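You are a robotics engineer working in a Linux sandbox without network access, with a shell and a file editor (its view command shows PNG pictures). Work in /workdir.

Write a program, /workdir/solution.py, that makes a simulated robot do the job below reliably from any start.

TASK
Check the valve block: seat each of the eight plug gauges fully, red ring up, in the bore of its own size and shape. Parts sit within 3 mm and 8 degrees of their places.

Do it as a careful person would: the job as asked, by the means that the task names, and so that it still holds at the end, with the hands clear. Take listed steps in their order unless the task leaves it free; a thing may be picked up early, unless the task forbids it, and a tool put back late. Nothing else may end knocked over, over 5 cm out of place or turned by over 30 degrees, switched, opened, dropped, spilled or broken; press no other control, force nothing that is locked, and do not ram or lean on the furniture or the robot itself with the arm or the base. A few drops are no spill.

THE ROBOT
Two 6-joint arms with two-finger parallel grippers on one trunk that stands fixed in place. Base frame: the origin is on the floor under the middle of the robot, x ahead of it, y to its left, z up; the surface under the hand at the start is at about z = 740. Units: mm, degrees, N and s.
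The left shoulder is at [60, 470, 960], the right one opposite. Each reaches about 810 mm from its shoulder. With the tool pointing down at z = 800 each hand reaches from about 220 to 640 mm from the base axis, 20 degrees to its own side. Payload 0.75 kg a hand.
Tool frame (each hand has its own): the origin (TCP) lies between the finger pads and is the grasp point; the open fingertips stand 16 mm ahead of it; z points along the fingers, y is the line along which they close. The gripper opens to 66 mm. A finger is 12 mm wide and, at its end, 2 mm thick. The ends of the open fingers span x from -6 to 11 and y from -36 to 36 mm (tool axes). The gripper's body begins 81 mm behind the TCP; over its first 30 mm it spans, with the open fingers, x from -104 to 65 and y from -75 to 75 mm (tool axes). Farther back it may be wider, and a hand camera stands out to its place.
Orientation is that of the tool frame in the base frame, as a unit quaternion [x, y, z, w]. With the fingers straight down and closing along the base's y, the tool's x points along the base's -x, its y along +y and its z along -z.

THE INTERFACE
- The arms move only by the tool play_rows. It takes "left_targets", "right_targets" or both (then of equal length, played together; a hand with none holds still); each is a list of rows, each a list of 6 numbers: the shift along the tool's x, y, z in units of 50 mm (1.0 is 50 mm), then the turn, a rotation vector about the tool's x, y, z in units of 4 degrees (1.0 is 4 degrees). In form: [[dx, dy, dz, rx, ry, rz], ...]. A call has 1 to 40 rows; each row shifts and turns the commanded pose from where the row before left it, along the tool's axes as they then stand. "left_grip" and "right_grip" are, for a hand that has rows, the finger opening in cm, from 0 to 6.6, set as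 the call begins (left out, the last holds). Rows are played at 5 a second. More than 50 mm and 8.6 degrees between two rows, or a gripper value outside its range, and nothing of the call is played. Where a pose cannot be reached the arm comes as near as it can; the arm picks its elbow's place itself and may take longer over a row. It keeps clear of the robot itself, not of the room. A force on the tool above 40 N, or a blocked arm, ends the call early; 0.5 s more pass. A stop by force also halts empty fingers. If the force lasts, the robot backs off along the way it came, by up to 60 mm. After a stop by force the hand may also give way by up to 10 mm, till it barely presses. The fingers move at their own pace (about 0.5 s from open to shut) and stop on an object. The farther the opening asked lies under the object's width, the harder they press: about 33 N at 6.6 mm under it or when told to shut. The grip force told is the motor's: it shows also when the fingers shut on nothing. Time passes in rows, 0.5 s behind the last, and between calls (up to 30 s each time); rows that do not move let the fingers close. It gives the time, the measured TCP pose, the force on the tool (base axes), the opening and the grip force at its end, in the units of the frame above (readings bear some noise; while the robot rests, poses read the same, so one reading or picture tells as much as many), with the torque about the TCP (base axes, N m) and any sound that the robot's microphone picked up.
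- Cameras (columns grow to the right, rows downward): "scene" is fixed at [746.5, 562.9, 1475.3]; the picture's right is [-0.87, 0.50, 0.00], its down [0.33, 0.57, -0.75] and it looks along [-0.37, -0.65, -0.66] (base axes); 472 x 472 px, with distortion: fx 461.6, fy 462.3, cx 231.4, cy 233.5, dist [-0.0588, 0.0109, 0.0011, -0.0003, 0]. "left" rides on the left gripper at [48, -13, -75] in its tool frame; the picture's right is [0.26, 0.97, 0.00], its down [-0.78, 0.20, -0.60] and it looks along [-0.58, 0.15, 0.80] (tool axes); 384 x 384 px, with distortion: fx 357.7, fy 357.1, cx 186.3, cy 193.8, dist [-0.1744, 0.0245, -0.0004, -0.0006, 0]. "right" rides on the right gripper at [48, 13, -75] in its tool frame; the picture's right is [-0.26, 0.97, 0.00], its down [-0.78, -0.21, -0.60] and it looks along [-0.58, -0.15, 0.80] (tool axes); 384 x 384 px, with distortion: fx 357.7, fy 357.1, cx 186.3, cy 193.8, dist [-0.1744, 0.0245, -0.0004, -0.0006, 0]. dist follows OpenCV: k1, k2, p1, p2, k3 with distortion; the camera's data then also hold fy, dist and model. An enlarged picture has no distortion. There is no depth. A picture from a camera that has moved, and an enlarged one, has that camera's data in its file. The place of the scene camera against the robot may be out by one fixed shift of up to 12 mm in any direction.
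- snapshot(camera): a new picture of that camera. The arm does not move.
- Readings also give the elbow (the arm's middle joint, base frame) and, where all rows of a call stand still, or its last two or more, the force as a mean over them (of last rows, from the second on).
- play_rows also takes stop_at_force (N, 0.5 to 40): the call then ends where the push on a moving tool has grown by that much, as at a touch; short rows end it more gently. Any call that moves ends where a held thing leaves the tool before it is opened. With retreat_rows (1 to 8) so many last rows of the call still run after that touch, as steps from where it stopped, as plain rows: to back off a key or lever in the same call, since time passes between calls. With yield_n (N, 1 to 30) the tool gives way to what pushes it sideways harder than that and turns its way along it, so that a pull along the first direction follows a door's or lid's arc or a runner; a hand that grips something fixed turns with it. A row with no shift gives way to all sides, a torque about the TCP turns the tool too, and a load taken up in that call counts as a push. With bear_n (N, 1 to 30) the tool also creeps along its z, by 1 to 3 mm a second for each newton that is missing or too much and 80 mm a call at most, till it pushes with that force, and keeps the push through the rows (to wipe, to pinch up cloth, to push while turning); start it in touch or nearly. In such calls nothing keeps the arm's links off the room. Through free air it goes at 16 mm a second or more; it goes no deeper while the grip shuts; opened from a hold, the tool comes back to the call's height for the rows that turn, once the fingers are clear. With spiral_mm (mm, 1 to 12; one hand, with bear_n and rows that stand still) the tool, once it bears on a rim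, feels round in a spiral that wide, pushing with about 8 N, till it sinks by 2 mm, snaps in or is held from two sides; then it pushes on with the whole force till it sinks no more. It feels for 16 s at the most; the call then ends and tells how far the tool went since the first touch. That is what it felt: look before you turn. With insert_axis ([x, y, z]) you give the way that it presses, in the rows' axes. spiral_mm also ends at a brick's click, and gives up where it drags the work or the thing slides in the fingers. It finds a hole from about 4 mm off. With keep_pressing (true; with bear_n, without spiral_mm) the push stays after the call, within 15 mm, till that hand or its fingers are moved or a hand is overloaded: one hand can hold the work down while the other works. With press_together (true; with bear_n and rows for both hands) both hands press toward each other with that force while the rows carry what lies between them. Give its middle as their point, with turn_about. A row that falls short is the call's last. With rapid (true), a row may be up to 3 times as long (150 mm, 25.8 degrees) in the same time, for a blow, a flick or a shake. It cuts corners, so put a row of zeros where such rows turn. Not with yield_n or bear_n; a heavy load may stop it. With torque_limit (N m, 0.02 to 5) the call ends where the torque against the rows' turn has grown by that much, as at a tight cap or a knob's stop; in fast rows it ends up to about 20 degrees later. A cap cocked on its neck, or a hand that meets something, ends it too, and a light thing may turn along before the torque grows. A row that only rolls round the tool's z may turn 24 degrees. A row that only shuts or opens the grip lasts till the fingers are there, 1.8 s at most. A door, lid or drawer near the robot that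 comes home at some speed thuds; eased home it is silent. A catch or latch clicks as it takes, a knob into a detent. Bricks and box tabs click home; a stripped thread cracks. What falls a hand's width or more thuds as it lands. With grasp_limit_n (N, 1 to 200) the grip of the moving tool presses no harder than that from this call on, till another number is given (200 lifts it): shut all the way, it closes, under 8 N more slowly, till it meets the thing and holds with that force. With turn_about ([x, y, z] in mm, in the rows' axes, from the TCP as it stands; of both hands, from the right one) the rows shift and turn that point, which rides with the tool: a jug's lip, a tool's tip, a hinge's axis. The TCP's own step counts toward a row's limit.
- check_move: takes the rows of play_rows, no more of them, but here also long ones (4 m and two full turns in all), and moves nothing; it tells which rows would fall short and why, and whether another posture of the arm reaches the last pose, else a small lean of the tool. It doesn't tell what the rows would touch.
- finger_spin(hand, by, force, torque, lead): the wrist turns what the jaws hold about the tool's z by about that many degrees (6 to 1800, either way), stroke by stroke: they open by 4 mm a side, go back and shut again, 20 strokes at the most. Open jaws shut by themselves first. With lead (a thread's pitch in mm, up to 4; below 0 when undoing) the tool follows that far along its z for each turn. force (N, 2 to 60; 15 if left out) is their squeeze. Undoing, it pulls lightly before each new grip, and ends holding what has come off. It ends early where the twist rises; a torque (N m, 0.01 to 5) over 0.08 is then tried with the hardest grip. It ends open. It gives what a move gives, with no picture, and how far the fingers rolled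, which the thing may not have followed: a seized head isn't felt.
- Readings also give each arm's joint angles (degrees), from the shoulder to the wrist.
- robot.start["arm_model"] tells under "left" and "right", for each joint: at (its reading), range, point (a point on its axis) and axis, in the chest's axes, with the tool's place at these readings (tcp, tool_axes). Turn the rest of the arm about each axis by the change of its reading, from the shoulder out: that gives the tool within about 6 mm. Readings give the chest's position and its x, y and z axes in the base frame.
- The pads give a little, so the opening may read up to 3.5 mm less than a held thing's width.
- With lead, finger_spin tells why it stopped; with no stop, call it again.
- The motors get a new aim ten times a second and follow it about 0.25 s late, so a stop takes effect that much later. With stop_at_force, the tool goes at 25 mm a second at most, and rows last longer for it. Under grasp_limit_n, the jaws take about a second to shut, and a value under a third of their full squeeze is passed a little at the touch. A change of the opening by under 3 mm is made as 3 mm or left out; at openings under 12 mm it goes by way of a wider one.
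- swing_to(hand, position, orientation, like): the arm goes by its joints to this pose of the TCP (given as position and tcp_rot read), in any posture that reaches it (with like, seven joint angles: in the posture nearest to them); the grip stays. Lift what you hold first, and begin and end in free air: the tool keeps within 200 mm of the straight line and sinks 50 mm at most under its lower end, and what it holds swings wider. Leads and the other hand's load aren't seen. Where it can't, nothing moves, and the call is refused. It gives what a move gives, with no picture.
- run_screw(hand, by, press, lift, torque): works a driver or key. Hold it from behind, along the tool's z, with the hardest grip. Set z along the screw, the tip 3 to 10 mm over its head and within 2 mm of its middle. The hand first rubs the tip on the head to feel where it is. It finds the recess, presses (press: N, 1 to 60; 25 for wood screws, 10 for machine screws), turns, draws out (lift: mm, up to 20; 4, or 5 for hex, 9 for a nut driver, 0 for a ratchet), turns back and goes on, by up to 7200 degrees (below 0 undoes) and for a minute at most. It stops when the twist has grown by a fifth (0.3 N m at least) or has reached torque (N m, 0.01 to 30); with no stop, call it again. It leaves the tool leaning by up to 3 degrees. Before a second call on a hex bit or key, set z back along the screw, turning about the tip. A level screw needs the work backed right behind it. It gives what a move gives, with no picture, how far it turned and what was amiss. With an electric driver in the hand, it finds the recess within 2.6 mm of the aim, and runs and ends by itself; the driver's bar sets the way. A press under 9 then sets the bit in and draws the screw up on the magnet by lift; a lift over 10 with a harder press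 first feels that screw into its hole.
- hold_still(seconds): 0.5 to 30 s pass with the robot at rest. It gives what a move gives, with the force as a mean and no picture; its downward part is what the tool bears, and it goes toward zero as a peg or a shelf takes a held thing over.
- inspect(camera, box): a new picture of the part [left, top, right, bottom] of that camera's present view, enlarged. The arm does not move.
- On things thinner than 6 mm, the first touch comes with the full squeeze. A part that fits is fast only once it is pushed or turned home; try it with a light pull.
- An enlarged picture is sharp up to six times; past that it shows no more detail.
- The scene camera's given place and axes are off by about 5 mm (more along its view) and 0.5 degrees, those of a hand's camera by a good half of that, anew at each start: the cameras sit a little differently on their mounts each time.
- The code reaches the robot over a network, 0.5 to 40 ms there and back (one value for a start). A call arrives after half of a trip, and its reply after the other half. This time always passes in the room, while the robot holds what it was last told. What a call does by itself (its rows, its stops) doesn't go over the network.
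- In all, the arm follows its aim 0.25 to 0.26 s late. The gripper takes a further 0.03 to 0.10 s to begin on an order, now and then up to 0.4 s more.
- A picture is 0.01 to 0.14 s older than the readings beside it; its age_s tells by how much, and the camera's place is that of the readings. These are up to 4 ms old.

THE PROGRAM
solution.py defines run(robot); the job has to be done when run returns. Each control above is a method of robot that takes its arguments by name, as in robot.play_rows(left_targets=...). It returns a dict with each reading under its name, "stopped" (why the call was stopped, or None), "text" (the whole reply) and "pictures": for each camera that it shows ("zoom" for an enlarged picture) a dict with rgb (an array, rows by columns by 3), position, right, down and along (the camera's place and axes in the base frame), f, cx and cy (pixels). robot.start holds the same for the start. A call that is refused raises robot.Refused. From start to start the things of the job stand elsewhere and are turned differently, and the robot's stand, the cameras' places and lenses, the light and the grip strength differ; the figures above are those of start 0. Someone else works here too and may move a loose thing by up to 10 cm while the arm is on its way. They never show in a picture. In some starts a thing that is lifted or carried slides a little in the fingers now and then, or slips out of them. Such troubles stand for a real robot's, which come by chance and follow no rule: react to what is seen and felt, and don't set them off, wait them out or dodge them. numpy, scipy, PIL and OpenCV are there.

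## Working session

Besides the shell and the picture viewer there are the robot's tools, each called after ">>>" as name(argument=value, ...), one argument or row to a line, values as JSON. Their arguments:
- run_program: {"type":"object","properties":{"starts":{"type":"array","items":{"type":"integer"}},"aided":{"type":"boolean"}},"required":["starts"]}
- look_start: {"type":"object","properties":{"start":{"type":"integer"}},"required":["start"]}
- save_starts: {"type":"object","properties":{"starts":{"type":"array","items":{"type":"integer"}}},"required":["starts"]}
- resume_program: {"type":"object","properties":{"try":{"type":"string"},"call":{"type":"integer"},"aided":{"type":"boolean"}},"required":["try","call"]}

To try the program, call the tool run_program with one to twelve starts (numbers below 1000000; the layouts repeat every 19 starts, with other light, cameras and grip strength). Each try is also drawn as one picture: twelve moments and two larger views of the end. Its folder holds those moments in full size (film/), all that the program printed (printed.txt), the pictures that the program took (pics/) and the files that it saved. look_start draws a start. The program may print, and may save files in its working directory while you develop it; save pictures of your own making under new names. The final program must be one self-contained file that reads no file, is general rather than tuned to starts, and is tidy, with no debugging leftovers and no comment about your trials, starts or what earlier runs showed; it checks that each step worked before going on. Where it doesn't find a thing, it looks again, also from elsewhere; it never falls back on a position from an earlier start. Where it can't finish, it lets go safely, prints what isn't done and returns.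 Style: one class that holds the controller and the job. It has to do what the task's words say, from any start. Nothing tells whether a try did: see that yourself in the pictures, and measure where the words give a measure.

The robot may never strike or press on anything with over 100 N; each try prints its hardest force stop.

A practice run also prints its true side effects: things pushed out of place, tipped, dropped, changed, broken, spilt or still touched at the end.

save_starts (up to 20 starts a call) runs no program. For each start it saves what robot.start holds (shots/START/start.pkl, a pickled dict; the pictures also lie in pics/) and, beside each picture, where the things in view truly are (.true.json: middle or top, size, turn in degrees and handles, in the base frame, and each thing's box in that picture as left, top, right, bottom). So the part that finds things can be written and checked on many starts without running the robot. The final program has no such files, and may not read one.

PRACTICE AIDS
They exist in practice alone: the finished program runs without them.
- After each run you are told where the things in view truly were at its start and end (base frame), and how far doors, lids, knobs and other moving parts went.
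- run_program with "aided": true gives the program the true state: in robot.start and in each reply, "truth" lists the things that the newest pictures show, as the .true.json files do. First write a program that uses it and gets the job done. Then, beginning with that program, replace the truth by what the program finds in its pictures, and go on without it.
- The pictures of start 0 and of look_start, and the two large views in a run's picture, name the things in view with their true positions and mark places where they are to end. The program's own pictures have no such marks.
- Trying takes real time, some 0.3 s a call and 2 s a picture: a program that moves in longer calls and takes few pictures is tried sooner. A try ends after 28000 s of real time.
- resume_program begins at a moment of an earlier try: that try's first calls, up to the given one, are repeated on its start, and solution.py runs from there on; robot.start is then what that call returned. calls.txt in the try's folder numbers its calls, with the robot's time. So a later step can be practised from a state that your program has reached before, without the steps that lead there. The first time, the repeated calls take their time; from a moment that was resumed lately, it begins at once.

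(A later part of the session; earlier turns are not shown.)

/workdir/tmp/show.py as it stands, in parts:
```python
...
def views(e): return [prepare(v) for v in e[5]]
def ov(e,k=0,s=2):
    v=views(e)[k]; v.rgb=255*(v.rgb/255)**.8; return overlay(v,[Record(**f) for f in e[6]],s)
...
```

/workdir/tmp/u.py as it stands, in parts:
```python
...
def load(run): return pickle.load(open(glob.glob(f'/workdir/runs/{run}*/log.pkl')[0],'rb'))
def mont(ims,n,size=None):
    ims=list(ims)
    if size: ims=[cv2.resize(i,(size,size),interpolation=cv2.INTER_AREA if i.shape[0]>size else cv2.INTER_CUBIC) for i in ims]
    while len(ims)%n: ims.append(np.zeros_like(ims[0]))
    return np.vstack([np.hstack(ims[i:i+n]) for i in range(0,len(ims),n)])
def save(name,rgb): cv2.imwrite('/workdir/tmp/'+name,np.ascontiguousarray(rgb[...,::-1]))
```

```bash
cd /workdir && cat src/c_vision.py src/d_arm.py
```

```text
# ---------------------------------------------------------------- pictures

def prepare(picture):
    """An undistorted picture as brightness and tint (red above zero, green below), with its lens."""
    rgb = picture["rgb"].astype(np.float32)
    tint = rgb[..., 0] - 2 * rgb[..., 1] + rgb[..., 2]
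    return Record(rgb=rgb, f=picture["f"], centre=np.array([picture["cx"], picture["cy"]]),
                  grey=cv2.GaussianBlur(rgb.mean(2), (0, 0), 0.8), tint=cv2.GaussianBlur(tint, (0, 0), 1.0))


def project(view, points):
    return points[..., :2] / np.maximum(points[..., 2:], 1) * view.f + view.centre


def sample(image, pixels):
    grid = pixels.reshape(len(pixels), -1, 2).astype(np.float32)
    values = cv2.remap(image, grid, None, cv2.INTER_LINEAR, borderMode=cv2.BORDER_CONSTANT, borderValue=(np.nan,) * 3)
    return values.reshape(pixels.shape[:-1] + image.shape[2:])


def visible_edges(points, directions, pose, bodies, margin):
    """The edge points that no body hides, their normals in the picture and the change of tint across them."""
    seen = apply(pose, points)
    keep = (seen[:, 2] > 15) & (first_hit(bodies, seen / seen[:, 2:])[0] > seen[:, 2] - 0.3)
    points, seen, way = points[keep], seen[keep], directions[keep] @ pose[:3, :3].T
    rays = seen / seen[:, 2:]
    tangent = unit(way[:, :2] - rays[:, :2] * way[:, 2:])
    normal = np.c_[-tangent[:, 1], tangent[:, 0], np.zeros(len(rays))]
    across = np.array([-0.25, 0.25, -margin, margin])[:, None, None] * normal / seen[:, 2:]
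    depth, paint = (a.reshape(4, -1) for a in first_hit(bodies, (rays + across).reshape(-1, 3)))
    keep = ~((paint == DARK) & (depth < seen[:, 2] - 1)).any(0)
    tint = np.where(paint == DARK, 0, paint)
    keep &= (tint[0] != tint[1]) | (tint[0] == 0)
    return Record(points=points[keep], seen=seen[keep], normal=normal[keep, :2], change=np.sign(tint[1] - tint[0])[keep],
                  tangent=tangent[keep])


def find_edges(view, edges, reach):
    """For each edge point, the offset in mm of the likeliest step in the picture; nan where there is none."""
    scale = view.f / edges.seen[:, 2]
    pitch = np.maximum(0.5, reach * scale / 16)
    steps = np.arange(-18, 19)
    pixels = project(view, edges.seen)[:, None] + edges.normal[:, None] * (steps * pitch[:, None])[..., None]
    spread = edges.tangent[:, None] * (0.4 * scale)[:, None, None]
    grey, tint = (sum(sample(image, pixels + k * spread) for k in (-1, 0, 1)) / 3 for image in (view.grey, view.tint))
    inside = ~np.isnan(grey).any(1)
    coloured = (edges.change != 0)[:, None]
    profile = np.nan_to_num(np.where(coloured, tint * edges.change[:, None] / 3, grey))
    slope = profile[:, 3:] - profile[:, :-3]
    slope = np.where(coloured, slope, np.abs(slope))
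    offset = (steps[1:-2] + 0.5) * (pitch / scale)[:, None]
    peak = (slope[:, 1:-1] >= slope[:, 2:]) & (slope[:, 1:-1] > slope[:, :-2]) & (slope[:, 1:-1] > 2.5)
    merit = peak * np.sqrt(np.abs(slope[:, 1:-1])) * np.exp(-(offset[:, 1:-1] / reach) ** 2)
    row, best = np.arange(len(scale)), merit.argmax(1) + 1
    a, b, c = (slope[row, best + k] for k in (-1, 0, 1))
    found = offset[row, best] + 0.5 * (a - c) / np.minimum(a - 2 * b + c, -1e-6) * pitch / scale
    return np.where(inside & (merit.max(1) > 0) & (np.abs(found) < 1.5 * reach), found, np.nan), inside


def fit(views, shape, pose, others, spread, reaches):
    """Refine the pose of a shape before the camera until its edges lie on those in the views.

    The shape is a list of solids, or edge points with their directions; others are the bodies
    that may hide it, and spread is how far the given pose may be off (shifts, then turns).
    """
    start, prior = pose, np.diag(1 / np.square(np.array(spread, float)))
    for reach in reaches:
        if isinstance(shape, list):
            edges = visible_edges(*solid_edges(shape, pose), pose, others + [(body, pose) for body in shape], 1 + reach / 2)
        else:
            edges = visible_edges(*shape, pose, others, 1.5 + reach / 2)
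        if len(edges.points) < 10:
            return Record(pose=pose, information=np.zeros((6, 6)), matched=0, share=0.0, coloured=0.0)
        found, inside = np.full(len(edges.points), np.nan), np.zeros(len(edges.points), bool)
        for view in sorted(views, key=lambda view: view.f):
            offsets, within = find_edges(view, edges, reach)
            found[within], inside = offsets[within], inside | within
        gradient = np.c_[edges.normal, -(edges.normal * edges.seen[:, :2]).sum(1) / edges.seen[:, 2]] @ pose[:3, :3]
        jacobian = np.c_[gradient, np.radians(np.cross(edges.points, gradient))]
        usable, offsets = ~np.isnan(found), np.nan_to_num(found)
        trust = usable * np.where(edges.change != 0, 1.0, 0.5) / 0.3 ** 2
        drift, step = -log(inv(pose) @ start), np.zeros(6)
        for _ in range(5):
            weight = trust / (1 + ((offsets - jacobian @ step) / (0.35 * reach)) ** 2)
            information = jacobian.T @ (jacobian * weight[:, None])
            step = np.linalg.solve(information + prior, jacobian.T @ (weight * offsets) - prior @ drift)
        pose = pose @ exp(step)
    match = usable * np.exp(-((offsets - jacobian @ step) / 0.3) ** 2)
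    tinted = inside & (edges.change != 0)
    return Record(pose=pose, information=information, matched=match.sum(), share=match.sum() / max(1, inside.sum()),
                  coloured=match[tinted].sum() / max(1, tinted.sum()), edges=edges, res=np.where(usable,offsets - jacobian @ step,np.nan), jac=jacobian)


def likely_ends(view, pose, others):
    """For each kind, the turn about the axis at which its short end best explains what shows of the red top."""
    red = GAUGE[None][1]
    grid = np.mgrid[-11:11.1:0.6, -11:11.1:0.6].reshape(2, -1).T
    radius = np.linalg.norm(grid, axis=1)
    points = np.c_[grid, np.interp(radius, [DIM['rc'], DIM['rr']], [DIM['ze'], DIM['zt']])][radius < DIM['rr'] - 0.5]
    seen = apply(pose, points)
    rgb = sample(view.rgb, project(view, seen))
    keep = (first_hit(others + [(red, pose)], seen / seen[:, 2:])[0] > seen[:, 2] - 0.5) & ~np.isnan(rgb[:, 0])
    points, rgb = points[keep], rgb[keep]
    redness = np.clip((rgb[:, 0] - rgb[:, 1:].max(1)) / (rgb[:, 0] + 10) * 8 - 2, -1, 1)
    rays = inv(pose)[:3, 3] - points
    rise = np.linspace(DIM['ze'], DIM['top'], 7)[:, None] - points[:, 2]
    passes = points[:, :2] + rays[:, :2] * (rise / rays[:, 2])[..., None]
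    radius, angle = np.linalg.norm(passes, axis=2), np.round(np.degrees(np.arctan2(passes[..., 1], passes[..., 0]))).astype(int)
    ways = np.array([rz(a)[:2, 0] for a in range(360)])
    result = {}
    for kind, (period, _) in BORES.items():
        end = GAUGE[kind][2]
        walls = np.abs(end.normals[:, 2]) < 0.1
        extent = 1 / (ways @ end.normals[walls, :2].T / end.offsets[walls]).max(1)
        turns = np.arange(0, max(period, 1), 3)
        hidden = (radius < extent[(angle - turns[:, None, None]) % 360]).any(1)
        score = (1 - 2 * hidden) @ redness / max(1, len(redness))
        result[kind] = (score.max(), turns[score.argmax()])
    return result


def find_fingers(view, pose, gap):
    """The tool's pose before its own camera, from the dark outline of the fingers."""
    fingers = finger_solids(gap, 35, STEEL)
    points, directions = solid_edges(fingers, pose)
    keep = points[:, 2] > -17
    edges = visible_edges(points[keep], directions[keep], pose, [(body, pose) for body in fingers], 1)
    across = np.c_[edges.normal, np.zeros(len(edges.seen))]
    ahead, behind = (np.isfinite(first_hit([(body, pose) for body in fingers], edges.seen + s * across)[0]) for s in (0.5, -0.5))
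    outline = ahead != behind
    outward = (across * np.where(behind, 1.3, -1.3)[:, None])[outline]
    shifts = np.mgrid[-12:13:1.5, -12:13:1.5, -15:16:3].reshape(3, -1).T
    seen, light = edges.seen[outline] + shifts[:, None], np.log(view.grey + 8)
    contrast = sample(light, project(view, seen + outward)) - sample(light, project(view, seen - outward))
    start = shift(*shifts[np.clip(np.nan_to_num(contrast), -0.4, 0.4).sum(1).argmax()]) @ pose
    rim = edges.points[outline]
    way = directions[[np.abs(points - point).sum(1).argmin() for point in rim]]
    return fit([view], (rim, way), start, [], [5, 5, 5, 0.2, 0.2, 0.2], (2.5, 1.5, 1, 0.7))


def colours(view):
    """Per pixel: 1 where it is the red of a gauge, -1 where it is its green, else 0."""
    r, g, b = cv2.split(cv2.GaussianBlur(view.rgb, (0, 0), 1.0))
    return ((r > 1.55 * g + 4) & (r > 1.55 * b + 4)).astype(np.float32) - ((g > 1.25 * r + 3) & (g > 1.12 * b + 3))


def painted(view, bodies, step):
    """The colours that the bodies would show on a grid of pixels, and where a finger is in front."""
    columns, rows = np.meshgrid(*[np.arange(0, len(view.grey), step)] * 2)
    rays = np.c_[(np.c_[columns.ravel(), rows.ravel()] - view.centre) / view.f, np.ones(rows.size)]
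    paint = first_hit(bodies, rays)[1].reshape(rows.shape)
    return np.where(paint == DARK, 0, paint).astype(np.float32), paint == DARK


def match_colours(view, pose, others, reach):
    """Shift a gauge across the view, by up to reach, to where its colours agree best with the picture."""
    depth = apply(pose, [0, 0, 55])[2]
    step = max(1, int(view.f / depth))
    model = painted(view, [(body, pose) for body in GAUGE[None]], step)[0]
    seen, known = colours(view)[::step, ::step], painted(view, others, step)
    free = ~known[1] & (known[0] == 0)
    if not model.any():
        return pose
    span = int(reach * view.f / depth / step) + 1
    score = sum(cv2.matchTemplate(np.pad(np.where(free, (seen == paint) - 0.3, 0).astype(np.float32), span),
                                  (model == paint).astype(np.float32), cv2.TM_CCORR) for paint in (RED, GREEN))
    row, column = np.array(np.unravel_index(score.argmax(), score.shape)) - span
    return shift(column * step * depth / view.f, row * step * depth / view.f, 0) @ pose


def match_block(view, pose, reach, turns, heights):
    """Slide and turn the block in its plane to where its bores lie on dark holes."""
    points = np.vstack([part.points[part.points[:, 2] == 0] for part in BLOCK[1:]])
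    inward = np.vstack([unit(part.faces[0][part.points[:, 2] == 0, :2]) for part in BLOCK[1:]])
    half, pitch = int(reach / 1.5) + 64, 1.5
    grid = np.stack(np.meshgrid(*[np.arange(-half, half + 1) * pitch] * 2, [0.0]), -1)[:, :, 0]
    best = (-np.inf, pose)
    for height in heights:
        flat = sample(np.log(view.grey + 10), project(view, apply(pose, grid + height * UP)))
        slopes = np.nan_to_num([cv2.Sobel(cv2.GaussianBlur(flat, (0, 0), 0.9), cv2.CV_32F, *way) / 8 for way in ((1, 0), (0, 1))])
        slopes /= np.hypot(*slopes) + 0.02
        for turn in turns:
            spots = np.round(points[:, :2] @ rz(turn)[:2, :2].T / pitch).astype(int) + 64
            score = 0
            for slope, part in zip(slopes, (inward @ rz(turn)[:2, :2].T).T):
                template = np.zeros((129, 129), np.float32)
                np.add.at(template, (spots[:, 1], spots[:, 0]), -part)
                score = score + cv2.matchTemplate(slope, template, cv2.TM_CCORR)
            if score.max() > best[0]:
                row, column = np.array(np.unravel_index(score.argmax(), score.shape)) - half + 64
                best = (score.max(), pose @ frame(rz(turn), [column * pitch, row * pitch, height]))
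    return best[1]


# ---------------------------------------------------------------- arms

JOINTS = [0, 1, 3, 4, 5, 6]
# How far each motor's aim has to lead before the joint gives up its friction.
PLAY = np.array([0.22, 0.6, 0.3, 0.15, 0.2, 0.33])


def forward(arm, q):
    """The tool's pose at these joint angles."""
    forearm = rz(q[0]) @ ry(q[1] + q[2])
    R = forearm @ rz(q[3]) @ ry(q[4]) @ rz(q[5])
    return frame(R, arm.shoulder + arm.links @ [(rz(q[0]) @ ry(q[1] + arm.crook))[:, 2], forearm[:, 2], R[:, 2]])


def inverse(arm, poses, roll=0.0):
    """Joint angles for tool poses, with the forearm's roll nearest to roll, and the wrist's distance from the shoulder."""
    upper, lower, hand = arm.links
    wrist = poses[..., :3, 3] - hand * poses[..., :3, 2] - arm.shoulder
    stretch = np.linalg.norm(wrist, axis=-1)
    turn, fall = np.arctan2(wrist[..., 1], wrist[..., 0]), np.arccos(wrist[..., 2] / stretch)
    lift, drop = (np.arccos(np.clip((a * a + stretch ** 2 - b * b) / (2 * a * stretch), -1, 1))
                  for a, b in ((upper, lower), (lower, upper)))
    forearm = Rotation.from_euler("ZY", np.stack([turn, fall + drop], -1).reshape(-1, 2)).as_matrix()
    M = (forearm.transpose(0, 2, 1) @ poses[..., :3, :3].reshape(-1, 3, 3)).reshape(poses.shape[:-2] + (3, 3))
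    q = np.degrees(np.stack([turn, fall - lift, lift + drop, np.arctan2(M[..., 1, 2], M[..., 0, 2]),
                             np.arccos(np.clip(M[..., 2, 2], -1, 1)), np.arctan2(M[..., 2, 1], -M[..., 2, 0])], -1))
    q += [0, -arm.crook, arm.crook, 0, 0, 0]
    flipped = wrap(q * [1, 1, 1, 1, -1, 1] + [0, 0, 0, 180, 0, 180])
    return np.where(np.abs(wrap(q[..., 3:4] - roll)) > 90, flipped, q), stretch


def new_arm(name, start):
    """An arm's geometry from the robot's own model, with what is yet to be learnt about its errors."""
    model = start["arm_model"][name]
    chest = frame(np.array(start["chest axes"]).T, start["chest position"])
    joints = np.array([model["point"][1], model["point"][3], model["point"][5], model["tcp"]])
    side = 1 if name == "right" else -1
    return Record(name=name, side=side, signs=np.array([side, 1, 1, side, 1, side]), shoulder=apply(chest, joints[0]),
                  links=np.linalg.norm(np.diff(joints, axis=0), axis=1),
                  crook=between(joints[1] - joints[0], UP) - model["at"][1],
                  errors=np.zeros(9), doubt=np.diag([1.5, 1.5, 1.5, 2, 2, 2.5, 10, 10, 4]) ** 2.0,
                  q=None, aim=None, gap=None, looked_from=None, eye=None, grip=None)


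def true_pose(arm, q, errors):
    """The tool's pose in the map, given the errors of the six joints' readings and of the arm's stand."""
    return shift(*errors[6:]) @ forward(arm, q + errors[:6])


def joints_for(arm, pose, roll=0.0):
    """The readings at which the tool truly has this pose."""
    return inverse(arm, shift(*-arm.errors[6:]) @ pose, roll)[0] - arm.errors[:6]


def lens_pose(picture):
    left, _, right = np.linalg.svd(np.array([picture["right"], picture["down"], picture["along"]]).T)
    return frame(left @ right, picture["position"])
```

```bash
cd /workdir && cat src/e_ctl.py tmp/exp1.py; cat tmp/dev.py tmp/show.py tmp/u.py tmp/g1.py tmp/f1.py
```

```text
class Setback(Exception):
    pass


class GaugeJob:
    K=4
    def __init__(self, robot):
        self.robot, self.reading = robot, robot.start
        self.arms = [new_arm(name, robot.start) for name in ("left", "right")]
        self.scene = lens_pose(robot.start["pictures"]["scene"])
        self.block, self.gauges = None, {}
        self.take_reading(robot.start)
        for arm in self.arms:
            arm.aim = arm.q
            arm.eye = inv(forward(arm, arm.q)) @ lens_pose(robot.start["pictures"][arm.name])

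    # ------------------------------------------------------------ moving

    def take_reading(self, reply):
        """Keep each arm's joint angles, sharpened by the finer reading of its position."""
        self.reading = reply
        for arm in self.arms:
            q = np.array(reply[arm.name + "_joint angles"])[JOINTS] * arm.signs
            place = forward(arm, q)[:3, 3]
            levers = np.array([forward(arm, q + 0.01 * step)[:3, 3] - place for step in np.eye(6)]).T / 0.01
            miss = np.array(reply[arm.name + "_position"]) - place
            arm.q = q + levers.T @ np.linalg.solve(levers @ levers.T + np.eye(3), miss)
            arm.gap = reply[arm.name + "_finger_gap"]

    def tool(self, arm):
        return true_pose(arm, arm.q, arm.errors)

    def play(self, arm, path, gap=None, **options):
        """Lead the arm through joint readings, each aim ahead by the joint's play; tells why it stopped early."""
        begin, lead = arm.q, np.clip(arm.aim - arm.q, -PLAY, PLAY)
        aims = [forward(arm, begin + lead)]
        for last, q in zip([begin, *path], path):
            lead = np.clip(lead + self.K * (q - last), -PLAY, PLAY)
            aims.append(forward(arm, q + lead))
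        rows = [(log(inv(a) @ b) / [50, 50, 50, 4, 4, 4]).tolist() for a, b in zip(aims, aims[1:])] + [[0.0] * 6]
        if gap is not None:
            options[arm.name + "_grip"] = gap / 10
        for first in range(0, len(rows), 40):
            self.take_reading(self.robot.play_rows(**{arm.name + "_targets": rows[first:first + 40]}, **options))
            if self.reading["stopped"]:
                break
        arm.aim = np.where(np.abs(arm.q - begin) > 0.5, arm.q, path[-1]) + lead
        return self.reading["stopped"]

    def swing(self, arm, pose, gap=None):
        """Go to a pose by the joints."""
        goal = joints_for(arm, pose)
        way = np.linalg.norm(pose[:3, 3] - self.tool(arm)[:3, 3])
        steps = int(max(way / 28, np.abs(goal - arm.q).max() / 4)) + 1
        return self.play(arm, np.linspace(arm.q, goal, steps + 1)[1:], gap)

    def glide(self, arm, pose, step=20, gap=None, **options):
        """Go to a pose in a straight line."""
        start, path = self.tool(arm), [arm.q]
        way = log(inv(start) @ pose)
        steps = int(max(np.linalg.norm(way[:3]) / step, np.linalg.norm(way[3:]) / 4)) + 1
        for part in np.arange(1, steps + 1) / steps:
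            path.append(joints_for(arm, start @ exp(way * part), path[-1][3]))
        return self.play(arm, path[1:], gap, **options)

    def settle(self, arm, pose, point, within, tries=6):
        """Correct the tool until a point that rides with it is where the pose puts it."""
        for _ in range(tries):
            miss = apply(pose, point) - apply(self.tool(arm), point)
            turn = np.linalg.norm(log(inv(self.tool(arm)) @ pose)[3:])
            self.note('settle', miss, round(turn, 2))
            if np.hypot(*miss[:2]) < within and abs(miss[2]) < 1.5 and turn < 0.8:
                return True
            self.glide(arm, pose)
        return False

    def set_gap(self, arm, gap, rows=4, **options):
        return self.play(arm, [arm.q] * rows, gap, **options)

    # ------------------------------------------------------------ looking

    def picture(self, camera, points=None):
        """An undistorted picture: the whole view, or enlarged round points given in the camera's frame."""
        lens = self.robot.start["pictures"][camera]
        size = len(lens["rgb"])
        corner, side = np.zeros(2), size
        if points is not None:
            flat = points[:, :2] / np.maximum(points[:, 2:], 10)
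            square = np.minimum((flat ** 2).sum(1, keepdims=True), 1.0)
            flat = flat * (1 + lens["dist"][0] * square + lens["dist"][1] * square ** 2)
            pixels = np.clip(flat * lens["f"] + [lens["cx"], lens["cy"]], 0, size)
            side = int(np.clip(np.ptp(pixels, axis=0).max(), size / 6, size))
            corner = np.clip((pixels.min(0) + pixels.max(0) - side) / 2, 0, size - side)
        left, top = (int(value) for value in corner)
        return prepare(self.robot.inspect(camera=camera, box=[left, top, left + side, top + side])["pictures"]["zoom"])

    def camera(self, arm):
        return self.scene if arm is None else self.tool(arm) @ arm.eye

    def bodies(self, arm, without=None):
        """The known things that can hide others from a camera, posed before it."""
        world = inv(self.camera(arm))
        found = [(body, world @ gauge.pose) for gauge in self.gauges.values()
                 if gauge is not without and gauge.pose is not None for body in GAUGE[gauge.kind]]
        if arm is not None:
            found += [(body, inv(arm.eye)) for body in finger_solids(arm.gap)]
            if arm.grip is not None and arm.held is not without:
                found += [(body, inv(arm.eye) @ arm.grip) for body in GAUGE[arm.held.kind]]
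        return found

    def expected_error(self, arm, pose):
        """How a thing's pose before the camera changes with the arm's errors, which drift as the arm moves."""
        if arm.looked_from is not None:
            moved = np.linalg.norm(arm.q - arm.looked_from)
            arm.doubt = arm.doubt + np.diag([0.02 + 0.004 * moved] * 6 + [0.15 + 0.01 * moved] * 3) ** 2
        arm.looked_from = arm.q
        back = inv(pose) @ self.tool(arm)
        return np.array([log(back @ inv(true_pose(arm, arm.q, arm.errors + 0.01 * step)) @ pose) for step in np.eye(9)]).T / 0.01

    def learn(self, arm, pose, result, freedom):
        """Share what a fit of a level thing shows between the arm's errors and the thing's place and turn."""
        for _ in range(1):
            change = np.c_[self.expected_error(arm, pose), np.eye(6)[:, [0, 1, 5]]]
        doubt = np.zeros((12, 12))
        doubt[:9, :9], doubt[9:, 9:] = arm.doubt, np.diag(np.square(freedom))
        noise = 2 * np.linalg.inv(result.information + 1e-3 * np.eye(6)) + np.diag([0.05, 0.05, 0.1, 0.2, 0.2, 0.1]) ** 2
        gain = doubt @ change.T @ np.linalg.inv(change @ doubt @ change.T + noise)
        before, step = arm.errors, np.zeros(12)
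        for k in range(3):
            arm.errors = before + step[:9]
            placed = pose @ frame(rz(step[11]), [step[9], step[10], 0])
            miss = log(inv(placed) @ self.camera(arm) @ result.pose)
            if k == 0: first = miss
            step = gain @ (miss + change @ step)
        self.note('learn', first, '->', miss, 'sd', np.sqrt(np.diag(noise)), 'share %.2f' % result.share, 'E', arm.errors)
        arm.errors, arm.doubt = before + step[:9], (doubt - gain @ change @ doubt)[:9, :9]
        return pose @ frame(rz(step[11]), [step[9], step[10], 0])

    def note(self, *a):
        print(*a)

import pickle
np.set_printoptions(precision=1,suppress=True,linewidth=220)
def box(x,y,z0,z1): return np.array([[a,b,c] for a in(-x,x) for b in(-y,y) for c in(z0,z1)],float)
def tiles(): return [np.array([[a*.57,b*.57,1],[0,0,1]])*100 for a in(-1,1) for b in(-1,1)]
class Exp(GaugeJob):
    def note(s,*a): pass
    LOG=[]
    def keep(s,tag,arm,views,*fits):
        s.LOG.append((tag,arm.name if arm else None,arm.q.copy() if arm else None,arm.gap if arm else 0,arm.eye if arm else None,[dict(rgb=v.rgb.astype(np.uint8),f=v.f,cx=v.centre[0],cy=v.centre[1]) for v in views],[vars(f) for f in fits]))
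    def truth(s,kind):
        for t in s.robot.inspect(camera='scene',box=[0,0,472,472]).get('truth',[]):
            if t['name'].startswith(kind+' plug'): return t['centre'],t['yaw'],t['tilt']
    def look_block(s,arm,first=False,focus=None):
        wide=s.picture(arm.name); T=inv(s.camera(arm))@s.block; oth=s.bodies(arm)
        if first:
            T=match_block(wide,T,40,(-6,-3,0,3,6),(-14,0,14)); T=fit([wide],BLOCK,T,oth,[20,20,20,4,4,4],(5,4,3,2)).pose
        views=[wide]+[s.picture(arm.name,t) for t in tiles()]
        if focus is not None: views.append(s.picture(arm.name,apply(inv(s.camera(arm))@focus,box(16,16,0,15))))
        if arm.grip is not None:
            g=fit(views,GAUGE[arm.held.kind],inv(arm.eye)@arm.grip,s.bodies(arm,arm.held),[3,3,3,3,3,5],(2,1,.6,.5))
            s.note('held',log(inv(arm.grip)@arm.eye@g.pose),'share %.2f'%g.share,'sd',np.sqrt(np.diag(np.linalg.inv(g.information+1e-3*np.eye(6)))))
            arm.grip=arm.eye@g.pose; oth=s.bodies(arm)
        f=fit(views,BLOCK,T,oth,[2,2,2,.6,.6,.6],(3,2,1.2,.7,.5,.4))
        s.keep('block',arm,views,f,*([g] if arm.grip is not None else []))
        s.block=s.learn(arm,s.block,f,[.2,.2,.05])
    def look_gauge(s,arm,g,reach):
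        T=inv(s.camera(arm))@g.pose; v=s.picture(arm.name,apply(T,box(12+reach,12+reach,0,82))); oth=s.bodies(arm,g)
        T=match_colours(v,T,oth,reach); f=fit([v],GAUGE[None],T,oth,[5,5,5,1.5,1.5,.01],(3,2,1))
        ends=likely_ends(v,f.pose,oth); s.note(g.kind,sorted([(round(a,2),k) for k,(a,b) in ends.items()])[::-1][:2])
        f=fit([v],GAUGE[g.kind],f.pose@frame(rz(ends[g.kind][1])),oth,[5,5,5,1.5,1.5,10],(2,1,.6,.5)); s.keep('gauge',arm,[v],f)
        W=s.camera(arm)@f.pose; g.pose=frame(rz(heading(W[:3,0])),g.pose[:3,3]); g.pose=s.learn(arm,g.pose,f,[5,5,20])
    def pick(s,arm,g,lean,h,dA=0):
        A=heading(g.pose[:3,3]-arm.shoulder)+dA
        T=lambda: frame(pointing(A,lean),g.pose[:3,3]+h*UP)@shift(-TIP_X,0,0)
        s.swing(arm,shift(*rz(A)[:2,0]*-(28+2*lean),140-h)@T(),gap=44); s.look_gauge(arm,g,15)
        s.glide(arm,shift(*rz(A)[:2,0]*-.5*lean,40)@T()); s.look_gauge(arm,g,6)
        s.glide(arm,T(),8); s.settle(arm,T(),[0,0,0],1.8,3)
        s.set_gap(arm,0,6); print('grip',arm.gap,s.reading[arm.name+'_gripper_force'],'moved',log(inv(T())@s.tool(arm)))
        arm.grip=inv(s.tool(arm))@g.pose; arm.held=g; g.pose=None
        s.glide(arm,shift(0,0,105)@s.tool(arm))
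        T=inv(arm.eye)@arm.grip; v=s.picture(arm.name,apply(T,box(14,14,0,82)))
        f=fit([v],GAUGE[g.kind],T,s.bodies(arm,g),[3,3,3,3,3,5],(3,2,1,.6,.5)); s.keep('held',arm,[v],f)
        print('held',log(inv(T)@f.pose),'share %.2f'%f.share,arm.gap,s.truth(g.kind)); arm.grip=arm.eye@f.pose
    def held(s,arm):
        g=arm.held; T=inv(arm.eye)@arm.grip; v=s.picture(arm.name,apply(T,box(14,14,0,82)))
        f=fit([v],GAUGE[g.kind],T,s.bodies(arm,g),[3,3,3,3,3,5],(3,2,1,.6,.5)); arm.grip=arm.eye@f.pose; s.keep('held',arm,[v],f)
        return log(inv(T)@f.pose)
    def side(s,arm):
        T0=s.tool(arm); P=np.array([480,130,950.]); d=unit(P-s.scene[:3,3]); z=unit(np.array([d[1],-d[0],0])); z*=np.sign(z[0])
        s.glide(arm,shift(0,0,50)@T0)
        G=frame(np.c_[np.cross(d,-z),d,-z],P+z*50); s.swing(arm,G@inv(arm.grip))
        for c,r in ((41,52),(10,10),(70,10)):
            v=s.picture('scene',apply(inv(s.scene)@s.tool(arm)@arm.grip,box(r,1,c-r,c+r))); s.keep('side',None,[v])
        s.swing(arm,shift(0,0,50)@T0)
    def insert(s,arm,tests):
        g=arm.held; per,(x,y,a)=BORES[g.kind]
        bore=lambda: s.block@frame(rz(a),[x,y,0])
        A=heading(bore()[:3,3]-arm.shoulder); yaw=heading((bore()@inv(arm.grip))[:3,1])-90
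        k=wrap(A-yaw) if per==0 else per*np.round(wrap(A-yaw)/per)
        T=lambda z,off=np.zeros(6): bore()@exp(off)@frame(rz(k),[0,0,z])@inv(arm.grip)
        s.swing(arm,shift(*rz(A)[:2,0]*-70,0)@T(76)); s.look_block(arm); s.glide(arm,T(76)); s.glide(arm,T(10)); s.look_block(arm,focus=bore())
        tip=lambda: log(inv(bore())@s.tool(arm)@arm.grip@frame(rz(-k)))
        for mode,off in tests:
            off=np.array(off,float); s.glide(arm,T(6,off),4); s.glide(arm,T(2.5,off),4); n=0
            while np.hypot(*(tip()-off)[:2])>.7 and n<5: s.glide(arm,T(2.5,off)); n+=1
            t0=tip()
            if mode=='plain': st=s.glide(arm,T(-6,off),2)
            else:
                st=s.play(arm,[arm.q]*3,bear_n=8,spiral_mm=4,insert_axis=(s.tool(arm)[:3,:3].T@-UP).tolist()); st=str(st)+' '+s.reading['text'][:230].split('t: ')[0].replace('\n',' ')
            t1=tip(); d=s.held(arm); print('*',mode,n,t0,'->',t1,'slip',d[3:],'now',tip()[:3],s.truth(g.kind)[0][2]-807,st or '')
            s.glide(arm,shift(0,0,12-tip()[2])@s.tool(arm),4); s.held(arm)
        s.glide(arm,T(3),3); s.glide(arm,T(3),3); s.glide(arm,T(-7),2); print('*drop from',tip())
        g.pose=s.tool(arm)@arm.grip; arm.grip=None
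        s.set_gap(arm,31); s.glide(arm,shift(0,0,100)@s.tool(arm),8); print('*end',s.truth(g.kind))
def run(robot):
    j=Exp(robot); arm=j.arms[0]; off={'square':45,'triangle':-30,'hexagon':30,'half round':90}
    for t in robot.start['truth']:
        if t['name']=='valve block': j.block=shift(*t['centre'][:2],766)
        if 'plug' in t['name']:
            k=t['name'][:-11]; j.gauges[k]=Record(kind=k,pose=frame(rz(t['yaw']+off.get(k,0)),[*t['centre'][:2],740]))
    try:
        j.swing(j.arms[1],frame(pointing(10,0),(330,-400,1000)))
        A=heading(j.block[:3,3]-arm.shoulder)
        j.swing(arm,frame(pointing(A,0),j.block[:3,3]+[0,0,180]-rz(A)[:,0]*70),gap=66)
        v=j.picture(arm.name); f=find_fingers(v,inv(arm.eye),arm.gap); print('fingers',log(arm.eye@f.pose),f.share); arm.eye=inv(f.pose)
        j.look_block(arm,True)
        offs=[(1.5,0,0,0,0,0),(0,1.5,0,0,0,0),(-2,0,0,0,0,0),(0,-2,0,0,0,0),(2.8,0,0,0,0,0),(0,2.8,0,0,0,0)]
        j.pick(arm,j.gauges['square'],15,68); j.insert(arm,[('plain',o) for o in offs+[(0,0,0,0,0,4),(0,0,0,0,0,-8),(0,0,0,4,0,0)]]+[('spiral',o) for o in[(0,0,0,0,0,0),(3,0,0,0,0,0),(0,-3,0,0,0,0),(0,0,0,0,0,8)]])
        j.pick(arm,j.gauges['large round'],0,68); j.side(arm); j.insert(arm,[('plain',o) for o in offs]+[('spiral',o) for o in[(3,0,0,0,0,0),(0,-3,0,0,0,0)]])
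    finally: pickle.dump(j.LOG,open('log.pkl','wb'))
import sys; sys.path.insert(0,'/workdir/tmp')
from u import *
for f in ('a_geom','b_model','c_vision'): exec(open(f'/workdir/src/{f}.py').read())
def campose(p):
    R=np.array([p['right'],p['down'],p['along']]).T; u,_,v=np.linalg.svd(R); return frame(u@v,p['position'])
def overlay(view,fits,s=2):
    im=cv2.resize(np.clip(view.rgb,0,255).astype(np.uint8),None,fx=s,fy=s,interpolation=cv2.INTER_CUBIC)
    for f in fits:
        if not hasattr(f,'edges'): continue
        for u,r in zip(project(view,apply(f.pose,f.edges.points)),f.res):
            col=(255,0,255) if np.isnan(r) else (255,255,0) if abs(r)<.25 else (0,160,255)
            if np.abs(u).max()<3000: cv2.circle(im,tuple(np.round(((u+.5)*s-.5)*16).astype(int).tolist()),18,col,-1,shift=4,lineType=cv2.LINE_AA)
    return im
from dev import *
def views(e): return [prepare(v) for v in e[5]]
def ov(e,k=0,s=2):
    v=views(e)[k]; v.rgb=255*(v.rgb/255)**.8; return overlay(v,[Record(**f) for f in e[6]],s)
if __name__=='__main__':
    L=load(sys.argv[1]); ims=[]
    if len(sys.argv)==2: print([(i,e[0],len(e[5])) for i,e in enumerate(L)])
    for a in sys.argv[2:]:
        i,k=(a+':0').split(':')[:2]; ims.append(ov(L[int(i)],int(k)))
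    if ims: save('z.png',mont(ims,3 if len(ims)>4 else 2,560 if len(ims)>4 else 700))
import pickle, numpy as np, cv2, json, glob
from scipy.spatial.transform import Rotation as Rot
np.set_printoptions(precision=2,suppress=True,linewidth=200)
def load(run): return pickle.load(open(glob.glob(f'/workdir/runs/{run}*/log.pkl')[0],'rb'))
def mont(ims,n,size=None):
    ims=list(ims)
    if size: ims=[cv2.resize(i,(size,size),interpolation=cv2.INTER_AREA if i.shape[0]>size else cv2.INTER_CUBIC) for i in ims]
    while len(ims)%n: ims.append(np.zeros_like(ims[0]))
    return np.vstack([np.hstack(ims[i:i+n]) for i in range(0,len(ims),n)])
def save(name,rgb): cv2.imwrite('/workdir/tmp/'+name,np.ascontiguousarray(rgb[...,::-1]))
from dev import *
import time
def blob(view):
    m=(view.tint>25).astype(np.uint8); n,lab,st,ce=cv2.connectedComponentsWithStats(m)
    return [(ce[i],st[i]) for i in range(1,n) if st[i,4]>150]
cases=[]
for run in ('005_start7','005_start15','005_start11'):
    L=load(run); truth={t['name']:t for t in L[0][1]['truth']}
    for e in L[1:]:
        if 'plug' not in e[0]: continue
        p=e[1]['pictures']['zoom']; v=prepare(p); t=truth[e[0]]; kind=e[0][:-11]
        T=inv(campose(p))@shift(*t['centre'][:2],740)
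        c=project(v,apply(T,[0,0,47])); m=(v.tint<-20).astype(np.uint8); n,lab,st,ce=cv2.connectedComponentsWithStats(m)
        ok=[i for i in range(1,n) if st[i,4]>500]
        if not ok: print('none',run,kind); continue
        i=min(ok,key=lambda i:np.linalg.norm(ce[i]-c)); z=apply(T,[0,0,47])[2]
        c0=project(v,apply(T,[0,0,40]))
        T=shift(*((ce[i]-c0)*z/v.f),0)@T
        t0=time.time()
        f=fit([v],GAUGE[None],T,[],[10,10,3,.5,.5,.01],(6,4,2,1))
        ends=likely_ends(v,f.pose,[]); order=sorted(ends,key=lambda k:-ends[k][0])
        g=fit([v],GAUGE[kind],f.pose@frame(rz(ends[kind][1])),[],[10,10,10,1,1,10],(2,1,.6,.5))
        yaw=heading((campose(p)@g.pose)[:3,0]); per=BORES[kind][0] or 1e-9
        print(run[-2:],kind.ljust(13),order[0]==kind,'%.2f %.2f'%(ends[order[0]][0],ends[order[1]][0]),order[1].ljust(13),'yawerr %.1f'%wrap(yaw-t['yaw'],per),'share %.2f %.2f'%(g.share,g.coloured),'%.2fs'%(time.time()-t0))
        cases.append((p,kind,g.pose)); 
        if run=='005_start7': cases[-1]+=(overlay(v,[g],2)[220:800,300:650],)
save('z.png',mont([c[3] for c in cases if len(c)>3],4))
pickle.dump([c[:3] for c in cases],open('cases.pkl','wb'))
from dev import *
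from scipy.optimize import minimize
def toolpose(r,h): return frame(Rotation.from_quat(r[h+'_tcp_rot']).as_matrix(),r[h+'_position'])
def fingers(gap,P,paint=STEEL,L=40):
    x0,x1,s0,s1,si,so,t,dy=P
    out=[]
    for sg in (1,-1):
        lv=[]
        for d in (L,0):
            a,b=sorted([sg*(gap/2+dy+si*d),sg*(gap/2+dy+t+so*d)])
            lv.append((rectangle(x0-s0*d,x1+s1*d,a,b),16-d))
        s=solid(paint,*lv); k=s.points[:,2]>16-L+2
        s.points,s.directions,s.faces=s.points[k],s.directions[k],s.faces[:,k]
        out.append(s)
    return out
def undist(p,f=314):
    K=np.array([[p['f'],0,p['cx']],[0,p['fy'],p['cy']],[0,0,1]]); K2=np.array([[f,0,p['cx']],[0,f,p['cy']],[0,0,1]])
    q=dict(p); q['rgb']=cv2.undistort(p['rgb'],K,np.array(p['dist']),None,K2); q['f']=f; return q
if __name__=='__main__':
    L=load('007_start15'); P=[-3,8,.28,.28,.083,.43,2,0]
    ims=[]
    for i in (1,2,3,4):
        p=L[i][1]['pictures']['zoom']; r=L[i][2]; v=prepare(p); X=inv(campose(p))@toolpose(r,'left')
        F=fingers(r['left_finger_gap'],P)
        f=fit([v],F,X,[],[5,5,5,.3,.3,.3],(6,4,3,2,1,.7)); print(log(inv(X)@f.pose),f.share)
        v.rgb=255*(v.rgb/255)**.6; ims.append(overlay(v,[f]))
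    save('z.png',mont(ims,2))
```

View /workdir/start0/pics/000_scene.png

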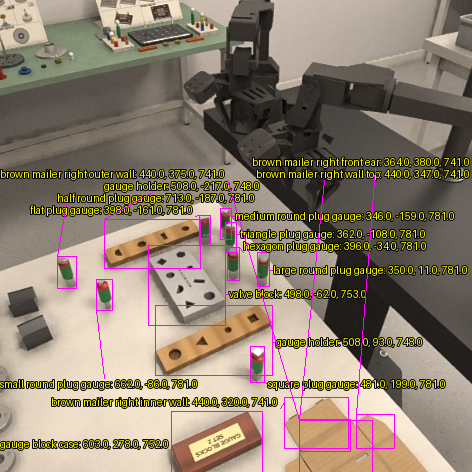

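```bash
cd /workdir && ls shots/0 shots/0/pics runs | head -60 && python3 -c "
import json
t=json.load(open('shots/0/pics/000_scene.true.json'))
for x in (t if isinstance(t,list) else t['things']): print(x)
" | cut -c1-260; cd tmp; python3 show.py 017
```

```text
runs:
002_start0
003_start7
004_start0
005_start11
005_start15
005_start7
006_start12
006_start15
007_start15
008_start0
008_start15
008_start7
009_start15
010_start15
011_start15
012_start15
013_start2
014_start2
015_start2
016_start2
017_start15

shots/0:
pics
start.pkl

shots/0/pics:
000_left.json
000_left.png
000_left.true.json
000_right.json
000_right.png
000_right.true.json
000_scene.json
000_scene.png
000_scene.true.json
{'name': 'square plug gauge', 'centre': [481.0, 199.0, 781.0], 'size': [23.0, 23.0, 82.0], 'yaw': 107.0, 'tilt': 0, 'foot_top_z': [740.0, 822.0], 'box': [250, 346, 264, 382]}
{'name': 'small round plug gauge', 'centre': [662.0, -86.0, 781.0], 'size': [23.0, 23.0, 82.0], 'yaw': -6.0, 'tilt': 0, 'foot_top_z': [740.0, 822.0], 'box': [96, 279, 112, 310]}
{'name': 'triangle plug gauge', 'centre': [362.0, -108.0, 781.0], 'size': [23.0, 23.0, 82.0], 'yaw': -114.0, 'tilt': 0, 'foot_top_z': [740.0, 822.0], 'box': [225, 222, 236, 252]}
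{'name': 'large round plug gauge', 'centre': [350.0, 11.0, 781.0], 'size': [23.0, 23.0, 82.0], 'yaw': 89.0, 'tilt': 0, 'foot_top_z': [740.0, 822.0], 'box': [257, 252, 269, 286]}
{'name': 'medium round plug gauge', 'centre': [346.0, -159.0, 781.0], 'size': [23.0, 23.0, 82.0], 'yaw': 128.0, 'tilt': 0, 'foot_top_z': [740.0, 822.0], 'box': [220, 208, 231, 239]}
{'name': 'flat plug gauge', 'centre': [398.0, -161.0, 781.0], 'size': [23.0, 23.0, 82.0], 'yaw': 172.0, 'tilt': 0, 'foot_top_z': [740.0, 822.0], 'box': [199, 215, 210, 245]}
{'name': 'hexagon plug gauge', 'centre': [396.0, -34.0, 781.0], 'size': [23.0, 23.0, 82.0], 'yaw': -2.0, 'tilt': 0, 'foot_top_z': [740.0, 822.0], 'box': [227, 247, 239, 280]}
{'name': 'half round plug gauge', 'centre': [713.0, -187.0, 781.0], 'size': [23.0, 23.0, 82.0], 'yaw': -45.0, 'tilt': 0, 'foot_top_z': [740.0, 822.0], 'box': [57, 256, 76, 288]}
{'name': 'gauge holder', 'centre': [508.0, 93.0, 748.0], 'size': [50.0, 224.0, 16.0], 'yaw': -90.0, 'tilt': 0, 'foot_top_z': [740.0, 756.0], 'box': [155, 305, 272, 375]}
{'name': 'valve block', 'centre': [498.0, -62.0, 753.0], 'size': [184.0, 92.0, 26.0], 'yaw': -90.0, 'tilt': 0, 'foot_top_z': [740.0, 766.0], 'box': [148, 245, 225, 325]}
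{'name': 'gauge holder', 'centre': [508.0, -217.0, 748.0], 'size': [50.0, 224.0, 16.0], 'yaw': -90.0, 'tilt': 0, 'foot_top_z': [740.0, 756.0], 'box': [104, 219, 200, 268]}
{'name': 'brown mailer right inner wall', 'centre': [440.0, 320.0, 741.0], 'handles': [[440.0, 304.0, 741.0]], 'moves': 'turns', 'axis': [-1.0, 0.0, 0.0], 'pivot': [440.0, 344.0, 741.0], 'now': 0.0, 'shut_open': [90.0, 0.0], 'box': [284, 397, 348, 448]}
{'name': 'brown mailer right wall top', 'centre': [440.0, 347.0, 741.0], 'moves': 'turns', 'axis': [-1.0, 0.0, 0.0], 'pivot': [440.0, 351.0, 741.0], 'now': 0.0, 'shut_open': [90.0, 0.0], 'box': [299, 419, 350, 451]}
{'name': 'brown mailer right front ear', 'centre': [364.0, 380.0, 741.0], 'handles': [[368.0, 363.0, 741.0]], 'moves': 'turns', 'axis': [-1.0, 0.0, 0.0], 'pivot': [362.0, 403.0, 741.0], 'now': -0.0, 'shut_open': [90.0, 0.0], 'box': [356, 414, 394, 448]}
{'name': 'brown mailer right outer wall', 'centre': [440.0, 375.0, 741.0], 'moves': 'turns', 'axis': [-1.0, 0.0, 0.0], 'pivot': [440.0, 400.0, 741.0], 'now': -0.0, 'shut_open': [90.0, 0.0], 'box': [299, 420, 372, 481]}
{'name': 'gauge block case', 'centre': [603.0, 278.0, 752.0], 'size': [135.0, 52.0, 24.0], 'yaw': -4.0, 'tilt': 0, 'foot_top_z': [740.0, 764.0], 'box': [171, 411, 262, 481]}
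[(0, 'block', 5), (1, 'gauge', 1), (2, 'gauge', 1), (3, 'held', 1), (4, 'block', 5), (5, 'block', 6), (6, 'held', 1), (7, 'held', 1), (8, 'held', 1), (9, 'held', 1), (10, 'held', 1), (11, 'held', 1), (12, 'held', 1), (13, 'held', 1), (14, 'held', 1), (15, 'held', 1), (16, 'held', 1), (17, 'held', 1), (18, 'held', 1), (19, 'held', 1), (20, 'held', 1), (21, 'held', 1), (22, 'held', 1), (23, 'held', 1), (24, 'held', 1), (25, 'held', 1), (26, 'held', 1), (27, 'held', 1), (28, 'held', 1), (29, 'held', 1), (30, 'held', 1), (31, 'held', 1), (32, 'gauge', 1), (33, 'gauge', 1), (34, 'held', 1), (35, 'side', 1), (36, 'side', 1), (37, 'side', 1), (38, 'block', 5), (39, 'block', 6), (40, 'held', 1), (41, 'held', 1), (42, 'held', 1), (43, 'held', 1), (44, 'held', 1), (45, 'held', 1), (46, 'held', 1), (47, 'held', 1), (48, 'held', 1), (49, 'held', 1), (50, 'held', 1), (51, 'held', 1), (52, 'held', 1), (53, 'held', 1), (54, 'held', 1), (55, 'held', 1)]
```

```bash
cd /workdir/tmp && cat > d2.py <<'E'
from show import *
L=load('017')
ims=[]
for i in (35,36,37):
    v=views(L[i])[0]; print(v.f,v.rgb.shape); ims.append(np.clip(255*(v.rgb/255)**.7,0,255).astype(np.uint8))
ims.append(ov(L[34])); ims.append(ov(L[33])); ims.append(ov(L[3]))
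save('z.png',mont(ims,3,600))
E
python3 d2.py
```

```text
3030.8 (472, 472, 3)
3409.6 (472, 472, 3)
3424.2 (472, 472, 3)
```

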